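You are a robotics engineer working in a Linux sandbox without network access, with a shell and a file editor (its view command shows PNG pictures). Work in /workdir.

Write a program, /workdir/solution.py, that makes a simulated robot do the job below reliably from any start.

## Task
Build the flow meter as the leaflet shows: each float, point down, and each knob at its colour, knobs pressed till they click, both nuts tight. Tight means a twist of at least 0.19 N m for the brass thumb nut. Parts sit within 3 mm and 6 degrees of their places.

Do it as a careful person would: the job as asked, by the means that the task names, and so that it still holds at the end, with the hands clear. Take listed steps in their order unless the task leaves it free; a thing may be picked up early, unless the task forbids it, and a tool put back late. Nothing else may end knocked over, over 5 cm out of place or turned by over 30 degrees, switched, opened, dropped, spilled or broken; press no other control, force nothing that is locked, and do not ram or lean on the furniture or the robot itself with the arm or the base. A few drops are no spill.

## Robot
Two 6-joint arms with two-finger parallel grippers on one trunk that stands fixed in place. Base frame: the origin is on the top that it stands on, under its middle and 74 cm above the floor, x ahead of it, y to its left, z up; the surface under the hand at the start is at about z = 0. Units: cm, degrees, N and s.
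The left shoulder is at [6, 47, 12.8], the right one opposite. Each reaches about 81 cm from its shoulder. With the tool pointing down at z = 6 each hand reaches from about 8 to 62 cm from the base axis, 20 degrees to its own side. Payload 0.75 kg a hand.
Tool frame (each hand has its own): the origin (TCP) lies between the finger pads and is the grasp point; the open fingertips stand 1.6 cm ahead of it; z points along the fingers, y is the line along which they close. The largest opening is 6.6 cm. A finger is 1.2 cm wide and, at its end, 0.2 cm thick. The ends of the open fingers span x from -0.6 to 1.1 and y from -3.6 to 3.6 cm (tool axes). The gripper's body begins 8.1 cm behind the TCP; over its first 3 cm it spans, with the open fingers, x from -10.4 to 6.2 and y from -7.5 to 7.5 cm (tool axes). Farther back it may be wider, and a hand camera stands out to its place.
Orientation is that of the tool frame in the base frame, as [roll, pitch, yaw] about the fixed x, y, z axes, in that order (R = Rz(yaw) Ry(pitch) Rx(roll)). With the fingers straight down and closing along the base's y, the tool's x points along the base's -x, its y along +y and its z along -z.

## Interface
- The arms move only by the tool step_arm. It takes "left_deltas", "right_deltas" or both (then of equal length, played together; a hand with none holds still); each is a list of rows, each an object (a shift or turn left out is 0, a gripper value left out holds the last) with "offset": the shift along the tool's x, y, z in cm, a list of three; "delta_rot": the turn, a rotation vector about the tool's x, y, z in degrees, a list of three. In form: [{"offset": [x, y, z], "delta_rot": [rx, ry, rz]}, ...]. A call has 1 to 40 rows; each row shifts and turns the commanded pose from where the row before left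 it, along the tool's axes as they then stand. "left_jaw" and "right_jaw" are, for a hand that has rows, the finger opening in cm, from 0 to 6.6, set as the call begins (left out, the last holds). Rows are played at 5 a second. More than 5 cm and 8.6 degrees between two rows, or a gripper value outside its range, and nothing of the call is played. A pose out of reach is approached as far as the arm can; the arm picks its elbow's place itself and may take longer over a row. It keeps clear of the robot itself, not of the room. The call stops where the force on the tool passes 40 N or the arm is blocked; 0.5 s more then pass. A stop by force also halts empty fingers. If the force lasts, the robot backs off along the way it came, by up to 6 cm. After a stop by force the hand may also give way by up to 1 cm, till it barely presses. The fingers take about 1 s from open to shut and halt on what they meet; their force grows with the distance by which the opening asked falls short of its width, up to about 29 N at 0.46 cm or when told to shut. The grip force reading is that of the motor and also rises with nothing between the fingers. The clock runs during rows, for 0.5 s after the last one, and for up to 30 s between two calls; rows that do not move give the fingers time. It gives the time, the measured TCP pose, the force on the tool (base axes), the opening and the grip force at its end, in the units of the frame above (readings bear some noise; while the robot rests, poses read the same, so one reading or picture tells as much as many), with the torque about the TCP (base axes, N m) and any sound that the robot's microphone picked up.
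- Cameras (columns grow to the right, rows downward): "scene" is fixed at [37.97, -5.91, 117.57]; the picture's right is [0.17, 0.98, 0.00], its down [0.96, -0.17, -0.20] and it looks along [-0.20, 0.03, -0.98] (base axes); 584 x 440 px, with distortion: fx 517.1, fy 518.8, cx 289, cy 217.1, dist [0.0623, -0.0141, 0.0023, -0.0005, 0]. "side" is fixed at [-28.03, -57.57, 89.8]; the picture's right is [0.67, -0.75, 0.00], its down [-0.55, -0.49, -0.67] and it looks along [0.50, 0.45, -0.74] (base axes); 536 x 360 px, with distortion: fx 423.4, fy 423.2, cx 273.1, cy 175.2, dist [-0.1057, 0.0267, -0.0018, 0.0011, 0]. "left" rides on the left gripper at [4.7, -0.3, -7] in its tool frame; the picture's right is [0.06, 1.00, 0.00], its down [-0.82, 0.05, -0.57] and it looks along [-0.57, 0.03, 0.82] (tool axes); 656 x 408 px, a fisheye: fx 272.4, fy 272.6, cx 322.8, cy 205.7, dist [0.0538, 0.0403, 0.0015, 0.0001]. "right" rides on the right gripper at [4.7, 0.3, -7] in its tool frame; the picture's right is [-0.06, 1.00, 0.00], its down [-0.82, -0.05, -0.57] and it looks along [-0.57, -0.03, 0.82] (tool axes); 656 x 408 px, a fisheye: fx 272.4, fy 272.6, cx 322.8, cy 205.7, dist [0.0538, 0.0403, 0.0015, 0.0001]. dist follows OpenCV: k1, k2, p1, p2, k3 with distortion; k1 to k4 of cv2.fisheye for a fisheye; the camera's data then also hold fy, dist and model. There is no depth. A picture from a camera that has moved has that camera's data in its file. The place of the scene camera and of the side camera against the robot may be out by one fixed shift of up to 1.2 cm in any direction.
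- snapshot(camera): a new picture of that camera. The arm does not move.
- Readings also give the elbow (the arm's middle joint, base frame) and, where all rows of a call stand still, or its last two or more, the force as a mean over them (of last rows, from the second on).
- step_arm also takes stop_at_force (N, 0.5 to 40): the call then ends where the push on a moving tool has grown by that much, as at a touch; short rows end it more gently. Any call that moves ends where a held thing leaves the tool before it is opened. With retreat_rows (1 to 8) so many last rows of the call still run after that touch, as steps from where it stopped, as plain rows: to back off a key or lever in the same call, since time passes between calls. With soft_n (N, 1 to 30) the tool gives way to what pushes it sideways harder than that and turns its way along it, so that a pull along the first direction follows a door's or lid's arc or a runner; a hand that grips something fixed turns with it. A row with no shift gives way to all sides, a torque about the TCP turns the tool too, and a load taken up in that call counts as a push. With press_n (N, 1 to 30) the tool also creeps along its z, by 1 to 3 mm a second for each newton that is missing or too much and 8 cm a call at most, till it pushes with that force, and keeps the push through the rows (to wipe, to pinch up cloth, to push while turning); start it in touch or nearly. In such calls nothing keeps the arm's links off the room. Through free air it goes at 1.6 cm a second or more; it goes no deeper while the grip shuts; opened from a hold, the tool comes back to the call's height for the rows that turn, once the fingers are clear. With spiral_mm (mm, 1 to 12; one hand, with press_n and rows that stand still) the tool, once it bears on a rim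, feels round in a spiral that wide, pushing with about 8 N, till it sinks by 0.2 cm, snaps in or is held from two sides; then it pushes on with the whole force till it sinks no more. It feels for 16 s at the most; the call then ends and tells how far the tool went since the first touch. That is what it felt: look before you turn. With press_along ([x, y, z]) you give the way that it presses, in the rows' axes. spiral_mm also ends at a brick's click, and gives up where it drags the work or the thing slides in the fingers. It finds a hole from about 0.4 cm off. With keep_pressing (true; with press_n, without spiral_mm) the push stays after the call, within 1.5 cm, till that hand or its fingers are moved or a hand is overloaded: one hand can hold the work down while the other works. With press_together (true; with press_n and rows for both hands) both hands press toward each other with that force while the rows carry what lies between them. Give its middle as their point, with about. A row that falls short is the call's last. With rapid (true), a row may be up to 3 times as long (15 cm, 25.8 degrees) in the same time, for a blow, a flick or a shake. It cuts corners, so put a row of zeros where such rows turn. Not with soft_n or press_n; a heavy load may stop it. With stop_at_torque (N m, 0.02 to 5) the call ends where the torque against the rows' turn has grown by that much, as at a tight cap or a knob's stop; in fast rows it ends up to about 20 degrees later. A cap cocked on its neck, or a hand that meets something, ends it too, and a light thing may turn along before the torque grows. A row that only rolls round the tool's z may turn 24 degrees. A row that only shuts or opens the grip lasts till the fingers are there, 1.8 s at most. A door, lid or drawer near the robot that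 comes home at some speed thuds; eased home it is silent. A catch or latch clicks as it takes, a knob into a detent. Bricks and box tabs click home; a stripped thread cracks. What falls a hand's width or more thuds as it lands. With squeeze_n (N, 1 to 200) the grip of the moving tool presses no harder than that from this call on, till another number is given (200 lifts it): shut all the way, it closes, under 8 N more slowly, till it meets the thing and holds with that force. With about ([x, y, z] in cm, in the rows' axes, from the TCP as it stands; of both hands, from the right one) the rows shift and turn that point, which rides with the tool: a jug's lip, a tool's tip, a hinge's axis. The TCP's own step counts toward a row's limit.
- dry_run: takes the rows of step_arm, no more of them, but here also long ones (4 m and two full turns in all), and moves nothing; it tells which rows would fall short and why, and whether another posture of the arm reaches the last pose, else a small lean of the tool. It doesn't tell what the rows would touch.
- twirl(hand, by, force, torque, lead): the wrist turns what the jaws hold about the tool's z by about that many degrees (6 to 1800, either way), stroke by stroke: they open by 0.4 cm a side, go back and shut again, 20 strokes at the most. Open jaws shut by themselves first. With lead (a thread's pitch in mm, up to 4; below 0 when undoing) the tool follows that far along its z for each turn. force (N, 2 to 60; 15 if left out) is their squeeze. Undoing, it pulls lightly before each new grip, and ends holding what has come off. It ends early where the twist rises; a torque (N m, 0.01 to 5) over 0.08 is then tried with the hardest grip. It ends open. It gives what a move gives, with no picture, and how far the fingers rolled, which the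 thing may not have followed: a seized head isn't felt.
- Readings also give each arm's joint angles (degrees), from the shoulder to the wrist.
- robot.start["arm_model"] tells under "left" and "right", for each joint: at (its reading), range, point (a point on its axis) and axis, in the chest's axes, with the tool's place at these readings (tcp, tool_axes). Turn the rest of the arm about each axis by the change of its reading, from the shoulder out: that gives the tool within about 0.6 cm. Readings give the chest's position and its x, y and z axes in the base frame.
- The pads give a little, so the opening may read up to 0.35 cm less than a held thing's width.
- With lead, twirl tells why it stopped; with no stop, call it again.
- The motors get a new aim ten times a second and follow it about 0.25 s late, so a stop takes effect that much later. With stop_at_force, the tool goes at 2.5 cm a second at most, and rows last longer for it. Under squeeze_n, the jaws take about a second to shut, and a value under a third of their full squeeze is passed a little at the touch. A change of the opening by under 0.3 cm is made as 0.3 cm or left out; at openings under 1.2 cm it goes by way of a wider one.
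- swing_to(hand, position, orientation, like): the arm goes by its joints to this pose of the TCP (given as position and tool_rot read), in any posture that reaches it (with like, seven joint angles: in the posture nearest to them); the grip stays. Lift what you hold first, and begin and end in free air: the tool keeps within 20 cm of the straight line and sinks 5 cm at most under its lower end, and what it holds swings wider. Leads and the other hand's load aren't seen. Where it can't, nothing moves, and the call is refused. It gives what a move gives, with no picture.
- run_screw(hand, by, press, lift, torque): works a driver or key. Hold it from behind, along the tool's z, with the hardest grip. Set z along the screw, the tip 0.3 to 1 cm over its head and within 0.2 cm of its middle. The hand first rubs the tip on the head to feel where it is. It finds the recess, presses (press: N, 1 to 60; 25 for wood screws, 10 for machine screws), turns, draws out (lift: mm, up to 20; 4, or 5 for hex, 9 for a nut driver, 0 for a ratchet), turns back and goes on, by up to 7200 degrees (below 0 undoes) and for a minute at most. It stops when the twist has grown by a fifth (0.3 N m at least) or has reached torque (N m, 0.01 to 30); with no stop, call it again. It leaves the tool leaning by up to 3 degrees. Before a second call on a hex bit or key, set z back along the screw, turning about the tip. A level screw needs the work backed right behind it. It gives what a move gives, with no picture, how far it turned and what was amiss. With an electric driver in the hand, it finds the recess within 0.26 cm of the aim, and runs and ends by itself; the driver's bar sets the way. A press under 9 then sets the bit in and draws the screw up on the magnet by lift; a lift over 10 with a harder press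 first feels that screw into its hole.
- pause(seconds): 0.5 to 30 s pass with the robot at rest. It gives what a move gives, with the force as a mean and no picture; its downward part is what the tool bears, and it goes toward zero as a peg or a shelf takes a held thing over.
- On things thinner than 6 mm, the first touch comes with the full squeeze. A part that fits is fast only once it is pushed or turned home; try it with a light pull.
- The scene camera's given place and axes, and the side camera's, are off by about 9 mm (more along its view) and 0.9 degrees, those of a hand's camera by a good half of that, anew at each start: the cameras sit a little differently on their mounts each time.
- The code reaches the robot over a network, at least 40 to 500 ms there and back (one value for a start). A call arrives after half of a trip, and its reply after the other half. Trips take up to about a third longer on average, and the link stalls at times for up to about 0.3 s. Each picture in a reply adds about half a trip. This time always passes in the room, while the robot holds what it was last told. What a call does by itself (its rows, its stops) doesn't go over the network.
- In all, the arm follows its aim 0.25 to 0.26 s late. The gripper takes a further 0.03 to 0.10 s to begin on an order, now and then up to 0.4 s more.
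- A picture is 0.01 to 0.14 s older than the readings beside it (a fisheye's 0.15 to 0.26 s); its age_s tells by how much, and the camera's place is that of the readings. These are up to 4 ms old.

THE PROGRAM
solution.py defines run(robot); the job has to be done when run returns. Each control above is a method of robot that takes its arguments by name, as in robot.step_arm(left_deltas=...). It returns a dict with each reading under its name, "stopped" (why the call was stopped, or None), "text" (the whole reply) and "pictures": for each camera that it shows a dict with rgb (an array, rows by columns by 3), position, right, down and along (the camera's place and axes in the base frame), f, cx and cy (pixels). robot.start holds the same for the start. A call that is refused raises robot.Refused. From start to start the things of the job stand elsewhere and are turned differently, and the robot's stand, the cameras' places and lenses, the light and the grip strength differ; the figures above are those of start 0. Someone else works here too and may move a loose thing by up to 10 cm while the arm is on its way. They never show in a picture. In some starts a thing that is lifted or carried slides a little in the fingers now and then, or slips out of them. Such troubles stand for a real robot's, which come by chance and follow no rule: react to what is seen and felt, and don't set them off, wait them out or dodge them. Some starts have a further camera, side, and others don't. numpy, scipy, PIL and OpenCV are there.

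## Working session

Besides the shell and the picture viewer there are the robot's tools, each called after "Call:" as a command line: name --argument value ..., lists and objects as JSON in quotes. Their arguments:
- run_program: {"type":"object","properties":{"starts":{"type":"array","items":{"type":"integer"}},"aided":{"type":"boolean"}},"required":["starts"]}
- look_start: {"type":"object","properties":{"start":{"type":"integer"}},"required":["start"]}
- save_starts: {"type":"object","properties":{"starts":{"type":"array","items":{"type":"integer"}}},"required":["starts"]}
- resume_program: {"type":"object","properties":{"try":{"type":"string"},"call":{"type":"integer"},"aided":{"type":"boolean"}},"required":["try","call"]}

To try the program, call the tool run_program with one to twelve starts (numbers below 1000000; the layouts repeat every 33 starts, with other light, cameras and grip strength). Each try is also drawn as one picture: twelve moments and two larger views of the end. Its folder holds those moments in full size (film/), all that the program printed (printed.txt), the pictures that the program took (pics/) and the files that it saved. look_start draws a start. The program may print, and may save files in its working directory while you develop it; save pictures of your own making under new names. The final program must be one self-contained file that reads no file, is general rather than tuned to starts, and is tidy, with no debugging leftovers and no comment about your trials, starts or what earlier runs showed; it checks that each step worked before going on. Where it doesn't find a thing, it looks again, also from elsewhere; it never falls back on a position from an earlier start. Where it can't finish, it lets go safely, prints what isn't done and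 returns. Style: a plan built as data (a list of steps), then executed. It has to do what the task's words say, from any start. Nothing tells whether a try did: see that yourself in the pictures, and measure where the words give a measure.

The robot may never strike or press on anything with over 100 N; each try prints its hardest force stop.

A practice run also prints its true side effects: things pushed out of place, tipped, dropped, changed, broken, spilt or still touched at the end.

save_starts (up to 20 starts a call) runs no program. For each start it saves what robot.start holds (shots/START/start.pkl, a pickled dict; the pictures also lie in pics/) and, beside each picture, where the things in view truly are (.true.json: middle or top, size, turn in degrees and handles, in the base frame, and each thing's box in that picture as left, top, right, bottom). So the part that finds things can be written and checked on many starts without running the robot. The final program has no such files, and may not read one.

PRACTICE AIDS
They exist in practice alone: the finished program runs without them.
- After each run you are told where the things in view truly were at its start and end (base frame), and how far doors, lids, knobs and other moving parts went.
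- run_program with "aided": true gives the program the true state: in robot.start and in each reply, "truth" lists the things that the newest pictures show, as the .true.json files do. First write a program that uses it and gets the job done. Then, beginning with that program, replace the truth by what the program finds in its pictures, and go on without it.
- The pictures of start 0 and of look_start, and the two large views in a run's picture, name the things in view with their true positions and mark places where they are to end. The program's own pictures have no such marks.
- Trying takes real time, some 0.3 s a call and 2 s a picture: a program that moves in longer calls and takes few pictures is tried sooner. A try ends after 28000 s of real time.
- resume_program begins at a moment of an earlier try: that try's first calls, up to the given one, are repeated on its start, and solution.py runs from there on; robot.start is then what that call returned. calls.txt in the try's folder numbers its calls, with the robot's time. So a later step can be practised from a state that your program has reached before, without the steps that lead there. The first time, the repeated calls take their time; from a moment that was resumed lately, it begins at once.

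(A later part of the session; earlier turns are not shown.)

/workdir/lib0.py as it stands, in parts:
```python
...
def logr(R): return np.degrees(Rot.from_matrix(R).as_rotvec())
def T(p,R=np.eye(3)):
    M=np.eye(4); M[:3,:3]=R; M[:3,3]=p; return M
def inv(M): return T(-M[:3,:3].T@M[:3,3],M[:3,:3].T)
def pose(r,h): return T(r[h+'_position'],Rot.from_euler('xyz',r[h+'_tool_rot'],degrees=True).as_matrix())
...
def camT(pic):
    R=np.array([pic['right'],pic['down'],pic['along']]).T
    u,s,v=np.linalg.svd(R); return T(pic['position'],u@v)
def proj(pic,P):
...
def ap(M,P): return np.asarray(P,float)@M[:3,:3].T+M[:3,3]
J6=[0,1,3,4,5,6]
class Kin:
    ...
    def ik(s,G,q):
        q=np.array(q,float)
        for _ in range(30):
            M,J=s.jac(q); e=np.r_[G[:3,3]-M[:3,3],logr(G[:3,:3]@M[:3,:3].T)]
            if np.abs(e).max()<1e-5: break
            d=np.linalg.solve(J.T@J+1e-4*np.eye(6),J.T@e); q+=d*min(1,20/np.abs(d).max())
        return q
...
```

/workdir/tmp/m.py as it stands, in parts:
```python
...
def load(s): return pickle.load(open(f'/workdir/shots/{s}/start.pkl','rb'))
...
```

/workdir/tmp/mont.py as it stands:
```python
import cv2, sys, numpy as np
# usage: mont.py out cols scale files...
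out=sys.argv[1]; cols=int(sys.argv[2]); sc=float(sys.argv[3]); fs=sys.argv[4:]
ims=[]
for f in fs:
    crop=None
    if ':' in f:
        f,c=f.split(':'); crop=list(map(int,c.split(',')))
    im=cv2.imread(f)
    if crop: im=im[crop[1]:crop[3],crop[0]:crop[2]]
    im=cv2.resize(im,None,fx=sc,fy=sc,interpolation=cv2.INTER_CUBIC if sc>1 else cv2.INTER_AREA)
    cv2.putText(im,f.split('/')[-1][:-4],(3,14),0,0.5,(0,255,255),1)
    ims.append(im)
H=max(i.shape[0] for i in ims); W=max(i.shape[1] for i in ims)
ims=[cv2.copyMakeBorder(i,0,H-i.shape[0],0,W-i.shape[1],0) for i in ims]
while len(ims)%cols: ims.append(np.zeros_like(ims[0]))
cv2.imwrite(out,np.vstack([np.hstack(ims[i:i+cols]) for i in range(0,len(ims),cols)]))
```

View /workdir/tmp/a.png

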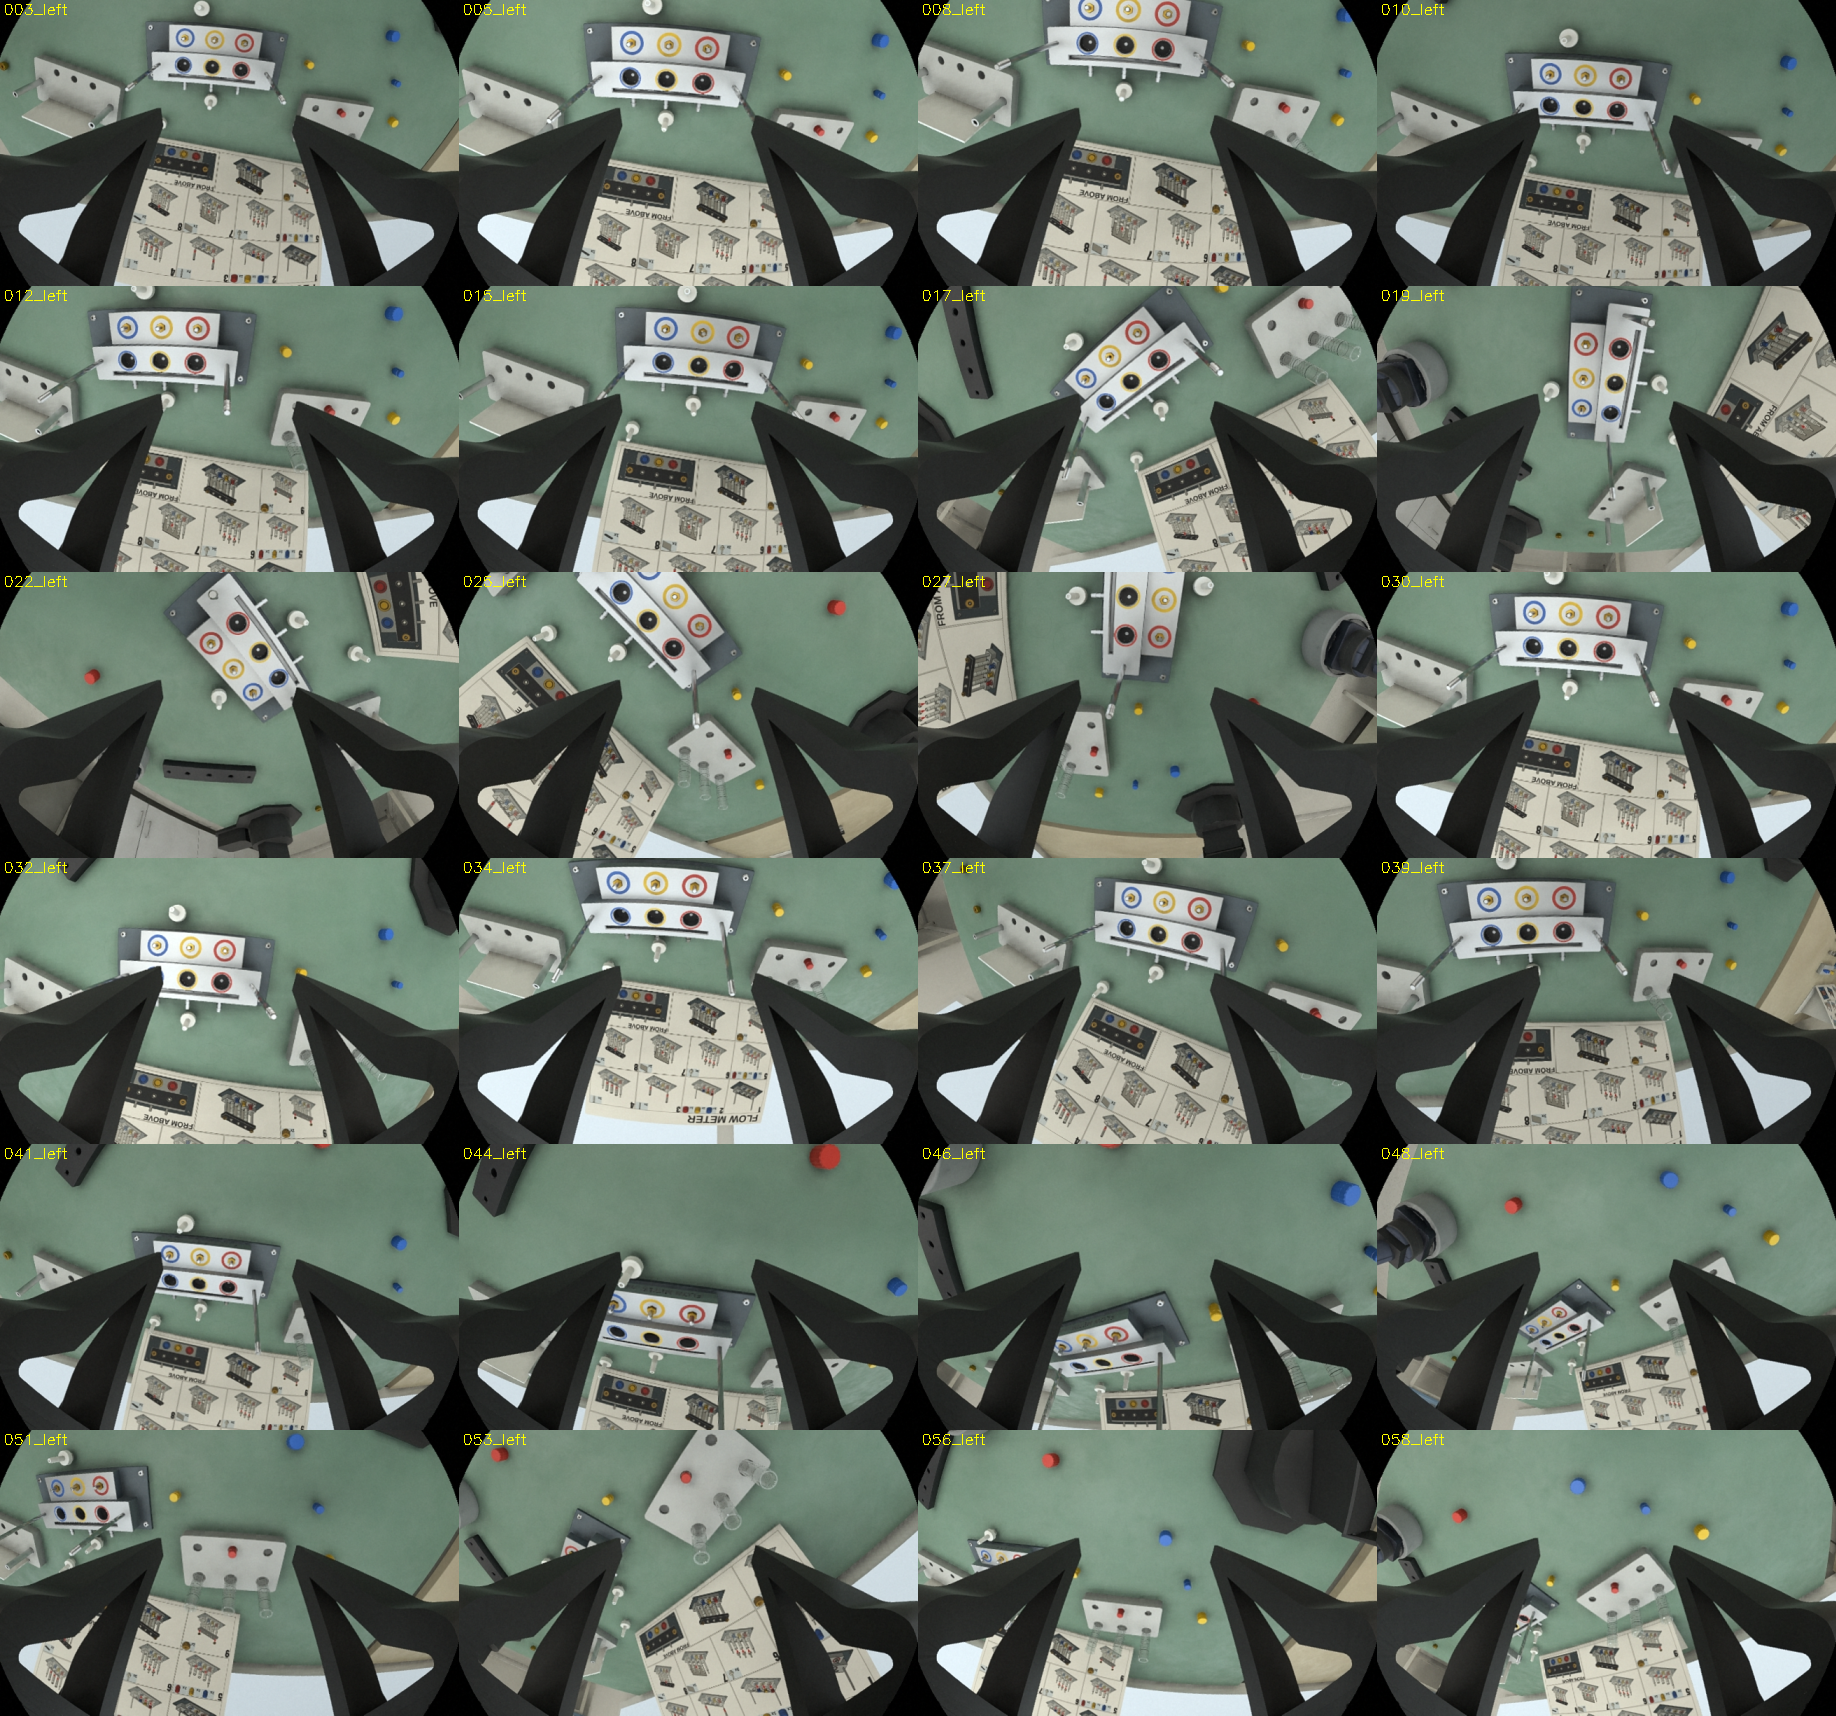

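View /workdir/tmp/b.png

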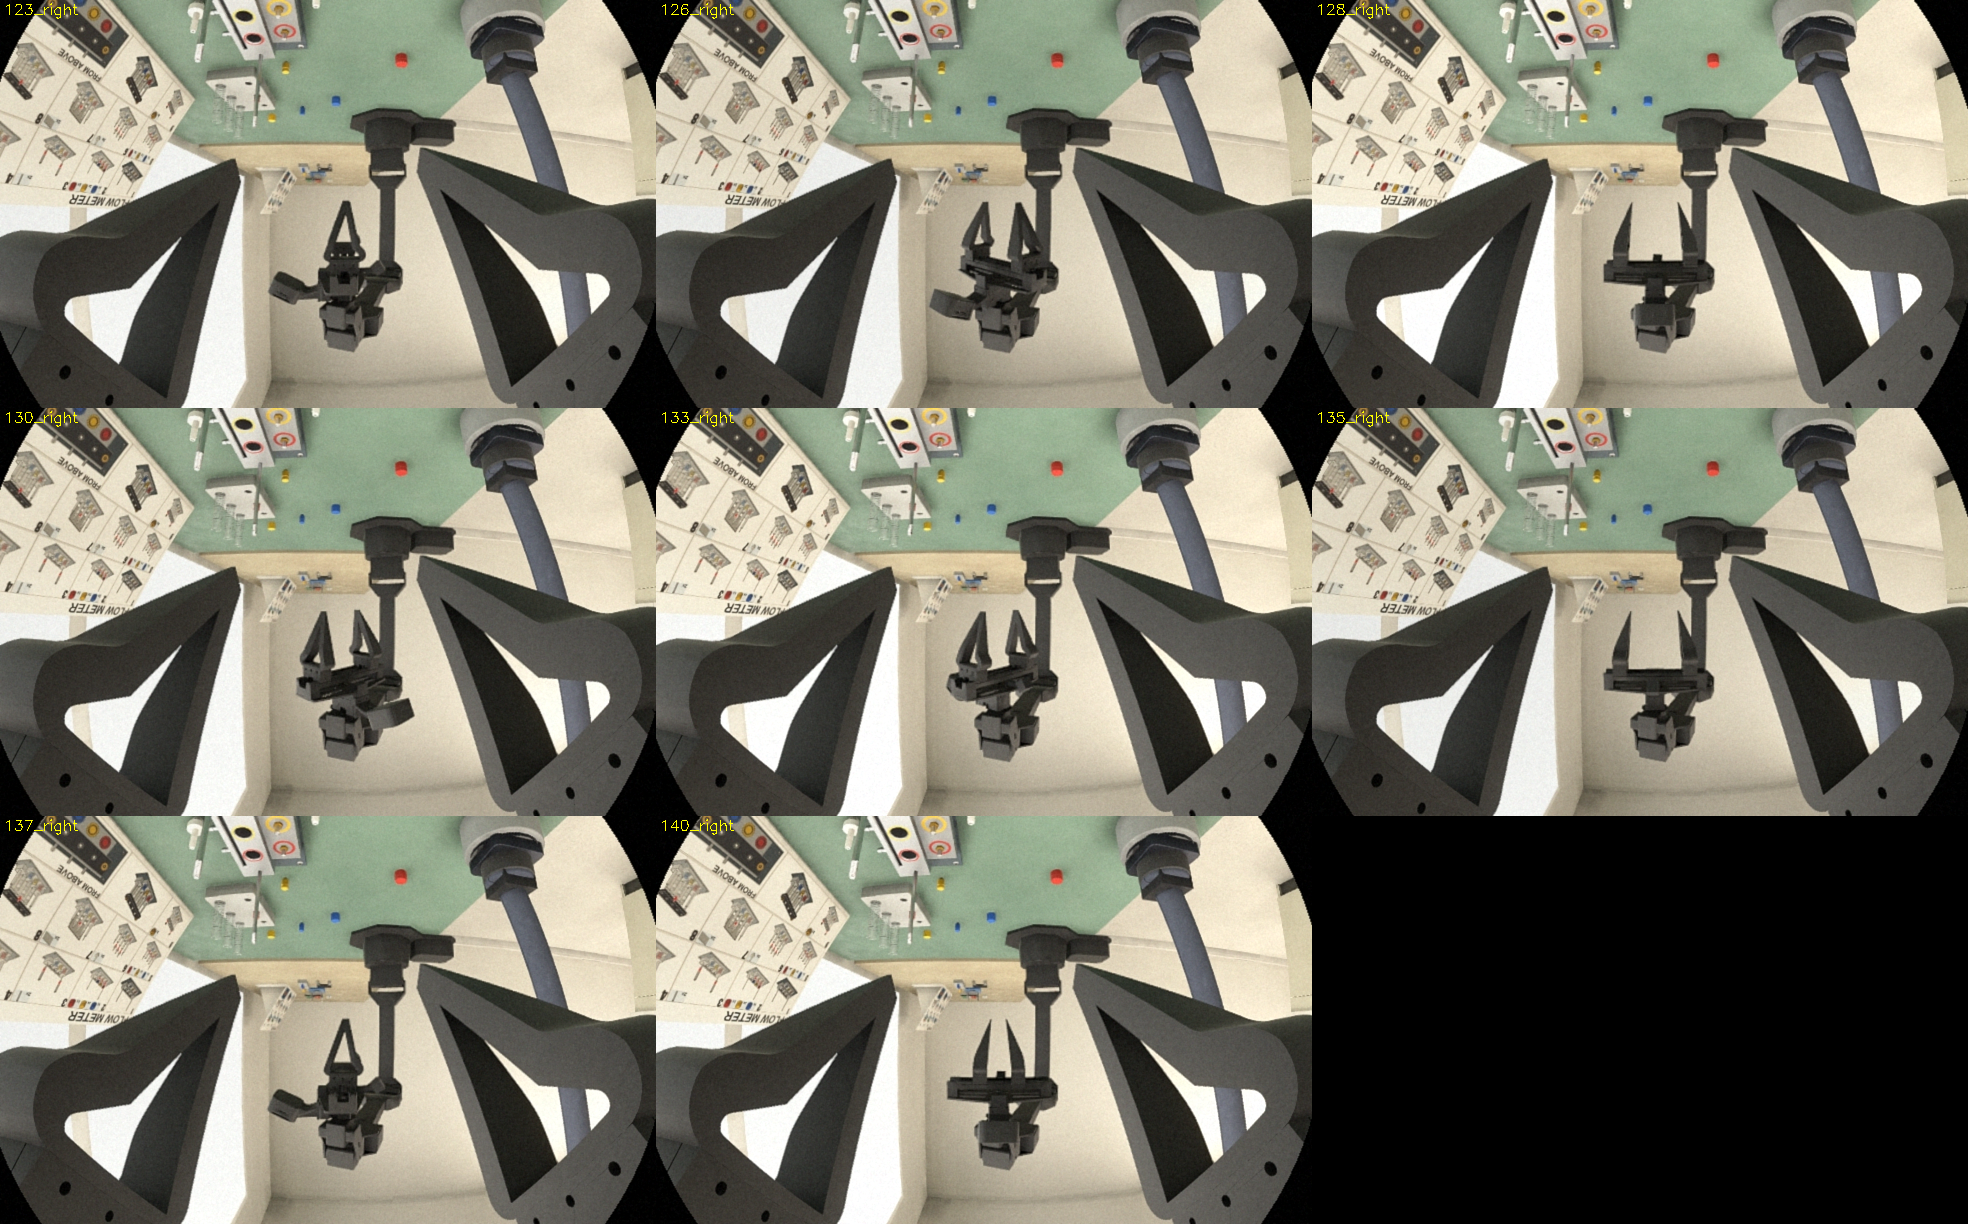

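```bash
cd /workdir; cat > tmp/g.py <<'E'
import sys; sys.path.insert(0,'/workdir')
from lib0 import *
st,log=pickle.load(open('runs/005_start0/log.pkl','rb'))
pics=[l for l in log if l[0]=='pic']
out=[]
for k,ax in ((48,0),(50,1)):
    _,c,p,r,_=pics[k]
    Tt=pose(r,'left'); C=camT(p)
    u,v=np.meshgrid(np.arange(-13,13,1/32),np.arange(-22,4,1/32))
    P=np.zeros(u.shape+(3,)); P[...,ax]=u; P[...,2]=v
    uv=proj(p,ap(inv(C)@Tt,P)).astype(np.float32)
    im=cv2.remap(p['rgb'][:,:,::-1],uv[...,0],uv[...,1],cv2.INTER_CUBIC)
    im=np.clip(255*(im/255.)**0.6,0,255).astype(np.uint8)
    for i in range(-12,13,2):
        cv2.line(im,((i+13)*32,0),((i+13)*32,900),(0,0,255) if i==0 else (0,160,0),1); cv2.putText(im,str(i),((i+13)*32,12),0,.5,(255,0,0))
    for i in range(-20,4,2):
        cv2.line(im,(0,(i+22)*32),(900,(i+22)*32),(0,0,255) if i==0 else (0,160,0),1); cv2.putText(im,str(i),(0,(i+22)*32),0,.5,(255,0,0))
    out.append(im)
cv2.imwrite('tmp/a.png',np.hstack(out))
# motion log
for h in('left','right'):
    K=Kin(st,h); q=K.q0.copy()
    for l in log:
        if l[0]=='move' and l[1]==h:
            r=l[3]; qm=np.array(r[h+'_joint angles'])[J6]; M=pose(r,h); qc=K.ik(l[2],qm); qi=K.ik(M,qm)
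            if h=='left': print(np.round(l[2][:3,3]),np.round(M[:3,3]-l[2][:3,3],2),np.round(logr(M[:3,:3]@l[2][:3,:3].T),1),'ik-read',np.round(qi-qm,1),'cmd-q',np.round(qc-qi,2),'dq',np.round(qi-q)); q=qi
E
python3 tmp/g.py
```

```text
[32.  0. 26.] [-2.43  3.25  1.  ] [ 0.7  0.5 -0.3] ik-read [-0.1 -0.7  1.2  0.1 -0.6  0.1] cmd-q [-0.6   3.25 -1.23 -0.13 -2.95 -0.36] dq [ -0.  13. -22.   0.   9.   0.]
[32.  0. 20.] [-2.31  3.07  0.09] [ 1.3  0.8 -0.3] ik-read [ 0.  -0.1  0.2  0.  -0.  -0. ] cmd-q [ -0.58  13.71 -24.58  -0.08   9.34  -0.28] dq [ -0. -11.  34.  -0. -22.  -0.]
[36.  0. 20.] [-2.31  3.55  0.87] [ 0.7  0.6 -0. ] ik-read [ 0.  -0.1  0.2 -0.  -0.1  0. ] cmd-q [ 1.000e-02  2.232e+01 -4.018e+01 -1.300e-01  1.690e+01 -1.000e-02] dq [ -4.   5. -11.   0.   5.  -4.]
[28.  0. 20.] [-2.25  3.18  0.26] [ 1.2  0.7 -0.8] ik-read [-0.  -0.   0.  -0.  -0.  -0.1] cmd-q [ -0.77   9.96 -16.44  -0.12   5.1    0.03] dq [  8. -11.  19.  -0.  -8.   7.]
[32.  6. 20.] [-2.28  3.25  0.43] [ 1.   0.8 -0.2] ik-read [-0.  -0.1  0.1 -0.  -0.1 -0.1] cmd-q [ -0.17   8.22 -12.04  -0.14   2.55   0.03] dq [-8. -8. 13.  0. -4. -7.]
[32. -6. 20.] [-2.22  5.27  0.87] [ 0.8  0.5 -0.6] ik-read [-0.  -0.2  0.5 -0.1 -0.3 -0. ] cmd-q [ 0.38  3.12 -0.51 -0.09 -3.66  0.94] dq [  6.  30. -54.  -0.  23.   5.]
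[32.  0. 20.] [-2.34  5.04  0.25] [ 0.9  0.8 -0.1] ik-read [-0.  -0.1  0.2  0.  -0.   0.1] cmd-q [  0.56  18.86 -32.85  -0.22  12.81   0.64] dq [ -3. -22.  41.   0. -19. -48.]
[32.  0. 20.] [-2.24  5.21  0.3 ] [1.3 0.5 0.1] ik-read [-0.   0.  -0.1 -0.   0.1 -0.1] cmd-q [  0.58  18.92 -32.86   0.2   12.56   0.5 ] dq [ -0.  -0.   0.  -0.   0. -45.]
[32.  0. 20.] [-2.21  5.23  0.32] [1.2 0.5 0.1] ik-read [ 0.  -0.1 -0.  -0.  -0.  -0.1] cmd-q [  0.64  18.97 -32.88   0.16  12.62   0.55] dq [ -0.  -0.   0.   0.  -0. -45.]
[32.  0. 20.] [-2.33  5.23  0.31] [ 1.2  0.8 -0.6] ik-read [ 0. -0.  0.  0.  0. -0.] cmd-q [  0.62  18.95 -32.84  -0.07  12.47   1.22] dq [  0.  -0.   0.   0.   0. 179.]
[32.  0. 20.] [-2.39  5.29  0.35] [ 1.3  0.9 -0.6] ik-read [ 0.  -0.1  0.1  0.  -0.   0. ] cmd-q [  0.61  18.98 -32.81  -0.13  12.25   1.19] dq [ 0. -0.  0.  0.  0. 45.]
[32.  0. 20.] [-2.27  5.22  0.42] [1.  0.6 0.1] ik-read [-0.   0.   0.   0.1  0.1 -0.1] cmd-q [ 6.600e-01  1.910e+01 -3.291e+01 -3.000e-02  1.264e+01  5.700e-01] dq [ -0.   0.  -0.  -0.  -0. -89.]
[32.  0. 20.] [-2.26  5.39  0.89] [ 0.7  0.1 -0.1] ik-read [ 0.   0.   0.1 -0.  -0.  -0. ] cmd-q [  1.24  22.86 -40.12   2.53  15.48   6.62] dq [ -7.  10. -15.  17.  16.  -1.]
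[28.  0. 20.] [-2.18  5.14  0.41] [ 1.3  0.7 -0.1] ik-read [ 0.  0. -0. -0.  0.  0.] cmd-q [ -0.53  11.68 -17.35  -0.14   3.84  -1.75] dq [ 19. -19.  32. -36. -29.  14.]
[32.  0. 21.] [-2.18  5.22  0.29] [ 1.2  0.5 -0. ] ik-read [ 0.   0.  -0.  -0.1 -0.1 -0. ] cmd-q [  1.25  11.32 -16.3   -0.29   3.39   2.02] dq [-17.  -3.   3.  30. -10. -19.]
[32.  0. 21.] [-2.12  5.51  0.86] [-3.2  0.3  0. ] ik-read [-0.  -0.1  0.3 -0.  -0.2 -0. ] cmd-q [ 1.13  3.81 -0.26  0.29 -0.74  2.41] dq [  7.  30. -51. -20.  51.   5.]
[22.  0. 20.] [-2.18  5.34  0.47] [-2.3  0.1 -0.3] ik-read [-0.1  0.   0.1 -0.  -0.  -0. ] cmd-q [ -0.06  15.15 -22.7   -0.85   9.69   0.26] dq [  8. -29.  49.  10. -37.  12.]
[20.  0. 10.] [-2.1   4.8   1.47] [-3.5 -0.2 -0.1] ik-read [-0.   0.   0.  -0.  -0.  -0.1] cmd-q [ -0.48  13.01 -17.73  -0.84   8.14  -0.1 ] dq [  3.   2.  15.  -0. -18.   3.]
[20. 10. 10.] [-2.32  4.66  0.07] [-2.9  0.3 -0. ] ik-read [ 0.  -0.   0.  -0.1 -0.  -0. ] cmd-q [ -0.14  10.56 -13.92  -1.41   5.93   0.51] dq [ -4. -15.  24.   1.  -7. -35.]
[20. 20. 20.] [-2.24  5.55 -0.33] [-3.6 -0.1 -0.2] ik-read [ 0.  -0.1  0.1 -0.  -0.   0.1] cmd-q [  2.76  13.38 -12.76  -1.78   2.53   3.15] dq [-10. -24.   5.   0.  19. -24.]
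[30. 20. 22.] [-2.56  5.58 -0.46] [-3.4  0.7 -0.8] ik-read [-0.  -0.  -0.   0.   0.  -0.1] cmd-q [  5.37  12.07 -14.2   -3.     3.89   6.38] dq [-17.  12. -14.   1.   4.  28.]
[40. 20. 22.] [-2.55  5.48 -0.5 ] [-3.3  0.9  0. ] ik-read [-0.   0.1 -0.   0.  -0.  -0. ] cmd-q [  5.76  11.45 -16.53  -3.23   6.12   5.84] dq [-10.  15. -17.   0.   3. -69.]
[15. 25. 22.] [-2.11  5.6  -0.58] [-4.  -0.1 -0.3] ik-read [-0.   0.   0.   0.   0.  -0.1] cmd-q [  2.34  14.42 -10.85  -1.59   0.11   2.63] dq [ 33. -41.  37.  -2.   1.  92.]
[25. 30. 22.] [-2.62  5.65 -1.11] [-3.3  0.6  0.1] ik-read [-0.1 -0.  -0.  -0.  -0.   0. ] cmd-q [ 10.17  11.69 -10.93  -3.06   0.48  10.22] dq [-34.   6.  -3.   1.  -1. -78.]
[25. 40. 28.] [-2.44  5.75 -1.84] [-4.3  1.  -0.9] ik-read [-0.   0.   0.1  0.1 -0.   0.1] cmd-q [21.03  6.87 -8.03 -4.34  0.06 21.08] dq [-32.  -4.  -8.   1.  14.  13.]
[22.  8. 26.] [-2.26  6.02  0.12] [-3.1  0.3 -0.3] ik-read [ 0.  -0.1  0.1 -0.  -0.1 -0.1] cmd-q [  1.17  15.1  -19.41  -1.53   7.03   1.34] dq [ 67.  34. -29.  -3.  -8.  67.]
[22.  8. 26.] [-2.26  5.96  0.22] [-3.2  0.3 -0.3] ik-read [-0.1  0.   0.   0.  -0.  -0.1] cmd-q [  1.15  15.03 -19.14  -1.57   6.92   1.32] dq [ 0.  0. -0.  0.  0.  0.]
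[22.  8. 26.] [-2.21  5.97  0.3 ] [-2.9  0.2  0.3] ik-read [-0.  0.  0. -0.  0.  0.] cmd-q [  1.1   14.84 -18.76  -1.34   6.5    0.72] dq [  0.   0.  -0.  -0.   0. -44.]
[22.  8. 26.] [-2.18  5.88  0.33] [-3.1  0.1  0.6] ik-read [ 0.  -0.1  0.  -0.  -0.1 -0. ] cmd-q [  1.06  14.82 -18.68  -1.29   6.68   0.35] dq [  0.   0.  -0.  -0.  -0. -45.]
[22.  8. 26.] [-2.2   5.88  0.34] [-3.1  0.1  0.4] ik-read [ 0.1 -0.1  0.1  0.  -0.1  0.1] cmd-q [  1.06  14.82 -18.66  -1.34   6.65   0.49] dq [  0.  -0.   0.   0.   0. -45.]
[22.  8. 26.] [-2.18  5.84  0.33] [-3.   0.  -0.4] ik-read [-0.  -0.1  0.1 -0.1  0.  -0. ] cmd-q [  0.98  14.67 -18.49  -1.19   6.54   1.25] dq [  0.   0.  -0.  -0.   0. 179.]
[22.  8. 26.] [-2.11  5.75  0.34] [-3.2  0.  -0.3] ik-read [-0.1  0.   0.   0.  -0.  -0.1] cmd-q [  1.08  14.6  -18.39  -1.29   6.73   1.27] dq [-0.  0. -0.  0. -0. 45.]
[22.  8. 26.] [-2.26  5.82  0.34] [-3.   0.3  0.3] ik-read [-0.  -0.   0.  -0.   0.   0.1] cmd-q [  1.    14.65 -18.45  -1.45   6.45   0.57] dq [  0.  -0.   0.   0.   0. -89.]
[22.  8. 26.] [-2.2   5.82  0.36] [-3.1  0.1  0.3] ik-read [-0.  -0.1  0.  -0.  -0.1 -0. ] cmd-q [  1.    14.71 -18.5   -1.31   6.6    0.59] dq [  0.  -0.   0.  -0.  -0. -90.]
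```

View /workdir/tmp/a.png

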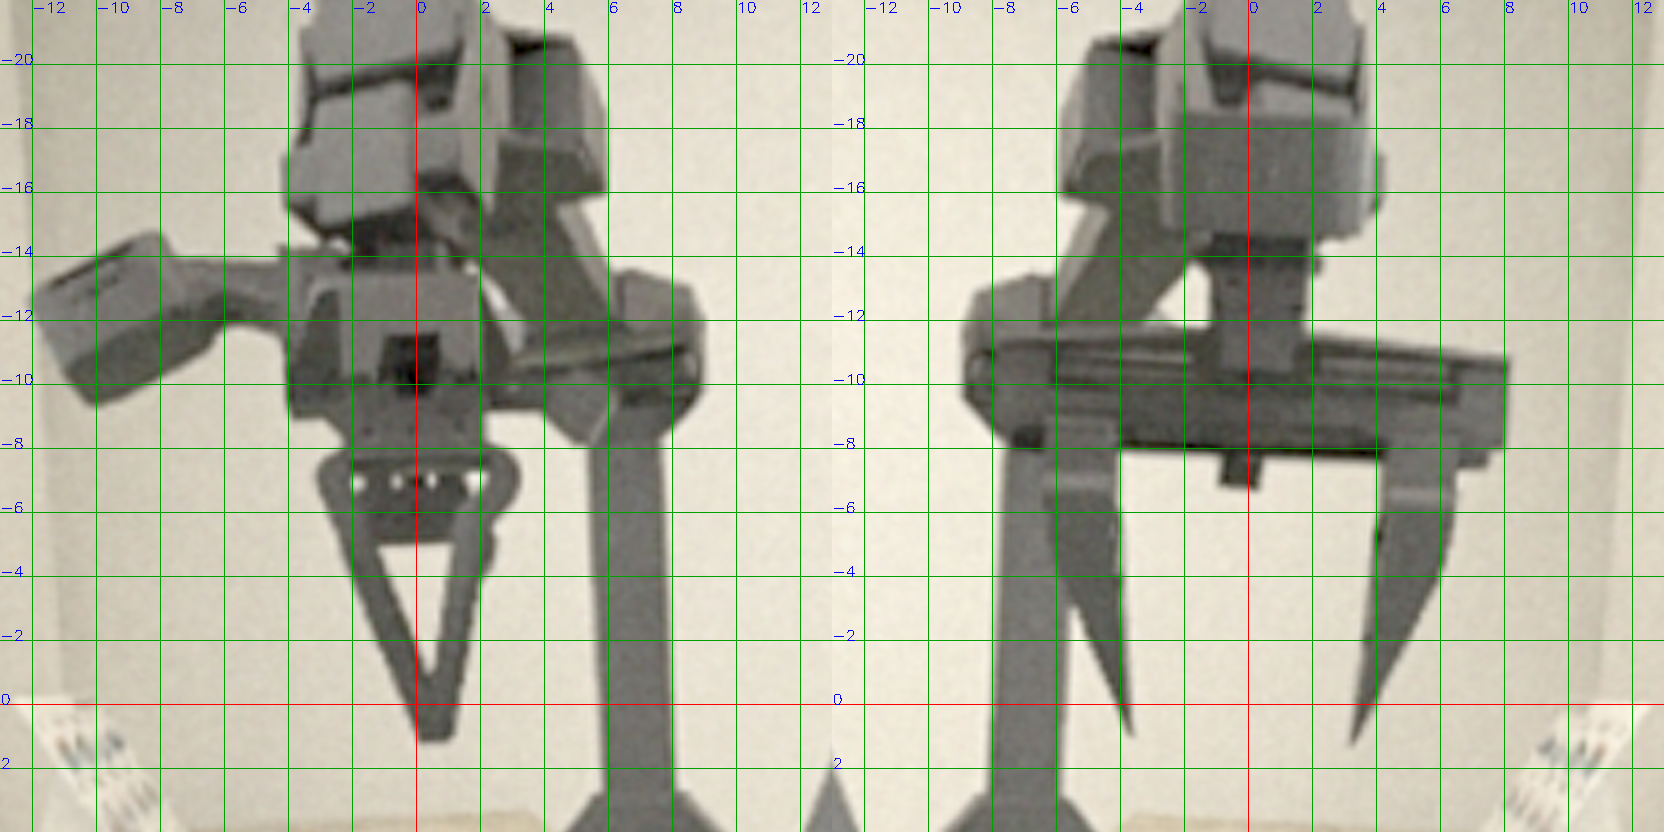

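```bash
cd /workdir
cat > tmp/b1.py <<'E'
import sys; sys.path.insert(0,'/workdir')
from lib0 import *
st,log=pickle.load(open('runs/005_start0/log.pkl','rb'))
pics=[l for l in log if l[0]=='pic']
p=pics[1][2]; a=cv2.resize(p['rgb'][0:190,150:470,::-1],None,fx=3,fy=3,interpolation=cv2.INTER_CUBIC)
p=pics[17][2]; b=cv2.resize(p['rgb'][140:330,170:490,::-1],None,fx=3,fy=3,interpolation=cv2.INTER_CUBIC)
p=pics[18][2]; c=cv2.resize(p['rgb'][190:380,150:470,::-1],None,fx=3,fy=3,interpolation=cv2.INTER_CUBIC)
p=pics[21][2]; d=cv2.resize(p['rgb'][0:190,200:520,::-1],None,fx=3,fy=3,interpolation=cv2.INTER_CUBIC)
cv2.imwrite('tmp/a.png',np.vstack([np.hstack([a,b]),np.hstack([c,d])]))
E
python3 tmp/b1.py
```

```text
(no output)
```

View /workdir/tmp/a.png

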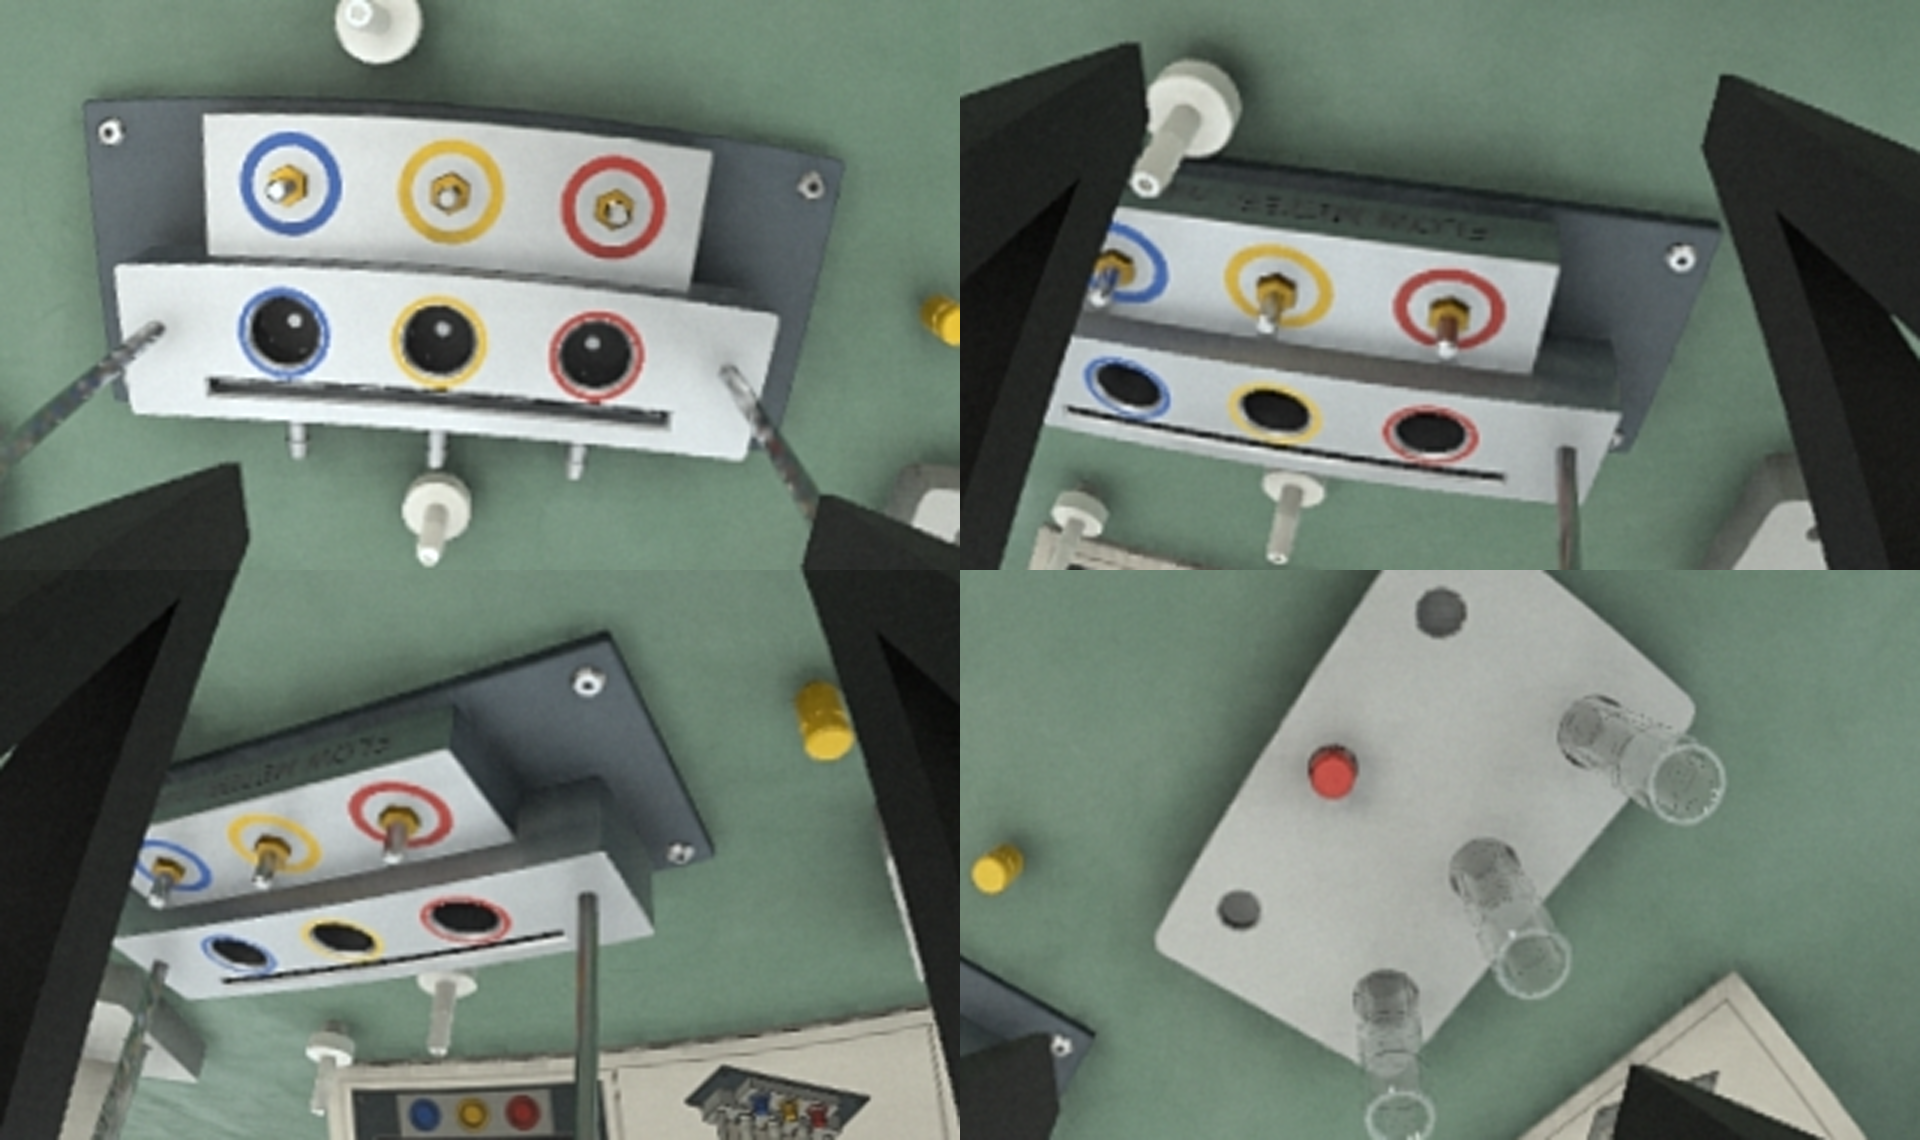

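```bash
cd /workdir; cat > tmp/c1.py <<'E'
import sys; sys.path.insert(0,'/workdir')
from lib0 import *
import json
rows={}
mats=[]
def logc(rgb):
    l=np.log(rgb.astype(np.float32)+4); return np.stack([l[...,0]-l[...,1],l[...,2]-l[...,1],l[...,1]],-1)
for s in range(33):
    d=pickle.load(open(f'shots/{s}/start.pkl','rb'))
    for c,p in d['pictures'].items():
        g=np.stack(np.meshgrid(np.arange(5,48,1.),np.arange(-55,55,1.),[0.]),-1).reshape(-1,3)
        Pc=ap(inv(camT(p)),g); uv=proj(p,Pc); H,W=p['rgb'].shape[:2]
        ok=(Pc[:,2]>0)&(uv[:,0]>0)&(uv[:,0]<W-1)&(uv[:,1]>0)&(uv[:,1]<H-1)
        L=logc(cv2.GaussianBlur(p['rgb'],(0,0),1.0)); S=L[uv[ok,1].astype(int),uv[ok,0].astype(int)]
        gr=-S[:,0]-S[:,1]
        S=S[(S[:,2]>np.log(45))]; gr=-S[:,0]-S[:,1]
        m=np.median(S[gr>np.percentile(gr,50)],0)
        mats.append(m)
        if s<12 or s==32: print(s,c,np.round(m[:2],2),int(np.exp(m[2])),end=' | ')
        for t in json.load(open(f'shots/{s}/pics/000_{c}.true.json'))['things']:
            if 'knob' in t['name'] or 'stopper' in t['name'] or 'bar' in t['name']:
                b=t['box']; x,y=(b[0]+b[2])//2,(b[1]+b[3])//2
                if 'bar' in t['name']: x+=3;y+=3
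                if 0<=x<W and 0<=y<H: rows.setdefault(t['name'],[]).append(L[y,x]-m)
    if s<12 or s==32: print()
print(np.percentile(mats,[0,5,50,95,100],axis=0).round(2))
for n,v in rows.items(): print(n,len(v),np.percentile(v,[5,20,50,80,95],axis=0).T.round(2).tolist())
E
python3 tmp/c1.py
```

```text
0 scene [-0.15 -0.15] 162 | 0 right [-0.15 -0.19] 128 | 0 left [-0.2  -0.14] 145 | Traceback (most recent call last):
  File "/workdir/tmp/c1.py", line 22, in <module>
    b=t['box']; x,y=(b[0]+b[2])//2,(b[1]+b[3])//2
      ~^^^^^^^
KeyError: 'box'
```

```bash
cd /workdir; sed -i "s/if 'knob' in t\['name'\] or 'stopper' in t\['name'\] or 'bar' in t\['name'\]:/if 'box' in t and ('knob' in t['name'] or 'stopper' in t['name'] or 'bar' in t['name']):/" tmp/c1.py; python3 tmp/c1.py
```

```text
0 scene [-0.15 -0.15] 162 | 0 right [-0.15 -0.19] 128 | 0 left [-0.2  -0.14] 145 | 0 side [-0.12 -0.18] 142 | 
1 scene [-0.16 -0.16] 132 | 1 right [-0.16 -0.14] 142 | 1 left [-0.15 -0.13] 159 | 1 side [-0.16 -0.16] 121 | 
2 scene [-0.25 -0.08] 128 | 2 right [-0.22 -0.12] 132 | 2 left [-0.2  -0.11] 162 | 2 side [-0.19 -0.11] 160 | 
3 scene [-0.17 -0.13] 125 | 3 right [-0.13 -0.12] 160 | 3 left [-0.14 -0.11] 181 | 3 side [-0.21 -0.12] 146 | 
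4 scene [-0.24 -0.1 ] 121 | 4 right [-0.2  -0.13] 157 | 4 left [-0.16 -0.16] 139 | 4 side [-0.22 -0.13] 132 | 
5 scene [-0.13 -0.16] 159 | 5 right [-0.23 -0.15] 137 | 5 left [-0.17 -0.16] 144 | 5 side [-0.2  -0.14] 125 | 
6 scene [-0.15 -0.18] 145 | 6 right [-0.18 -0.15] 141 | 6 left [-0.14 -0.17] 142 | 6 side [-0.18 -0.14] 137 | 
7 scene [-0.17 -0.14] 181 | 7 right [-0.23 -0.11] 139 | 7 left [-0.26 -0.07] 180 | 7 side [-0.17 -0.13] 160 | 
8 scene [-0.14 -0.13] 135 | 8 right [-0.25 -0.03] 148 | 8 left [-0.22 -0.08] 162 | 8 side [-0.15 -0.12] 145 | 
9 scene [-0.16 -0.13] 153 | 9 right [-0.15 -0.12] 147 | 9 left [-0.16 -0.14] 150 | 9 side [-0.13 -0.15] 149 | 
10 scene [-0.15 -0.15] 151 | 10 right [-0.17 -0.13] 156 | 10 left [-0.17 -0.11] 196 | 10 side [-0.16 -0.16] 156 | 
11 scene [-0.19 -0.1 ] 85 | 11 right [-0.19 -0.08] 128 | 11 left [-0.2 -0.1] 139 | 11 side [-0.22 -0.07] 153 | 
32 scene [-0.54  0.09] 153 | 32 right [-0.21 -0.09] 132 | 32 left [-0.18 -0.11] 134 | 32 side [-0.19 -0.15] 143 | 
[[-0.54 -0.2   4.45]
 [-0.25 -0.18  4.8 ]
 [-0.17 -0.13  4.98]
 [-0.13 -0.07  5.16]
 [-0.06  0.09  5.28]]
outlet stopper 297 [[0.14, 0.16, 0.17, 0.18, 0.19], [0.05, 0.06, 0.07, 0.08, 0.09], [0.09, 0.17, 0.24, 0.31, 0.4]]
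head bar 79 [[0.06, 0.15, 0.17, 0.18, 0.19], [0.04, 0.11, 0.13, 0.14, 0.15], [-1.47, -0.86, -0.68, -0.61, -0.54]]
red valve knob 85 [[0.91, 0.98, 1.07, 1.16, 1.22], [-0.04, -0.02, -0.0, 0.03, 0.04], [-1.04, -0.85, -0.64, -0.51, -0.41]]
yellow valve knob 92 [[0.18, 0.29, 0.35, 0.37, 0.39], [-1.33, -1.13, -0.93, -0.77, -0.23], [-1.62, 0.02, 0.25, 0.32, 0.36]]
blue valve knob 88 [[-0.4, -0.36, -0.3, -0.21, -0.17], [0.51, 0.58, 0.63, 0.67, 0.69], [-0.78, -0.51, -0.3, -0.17, -0.12]]
```

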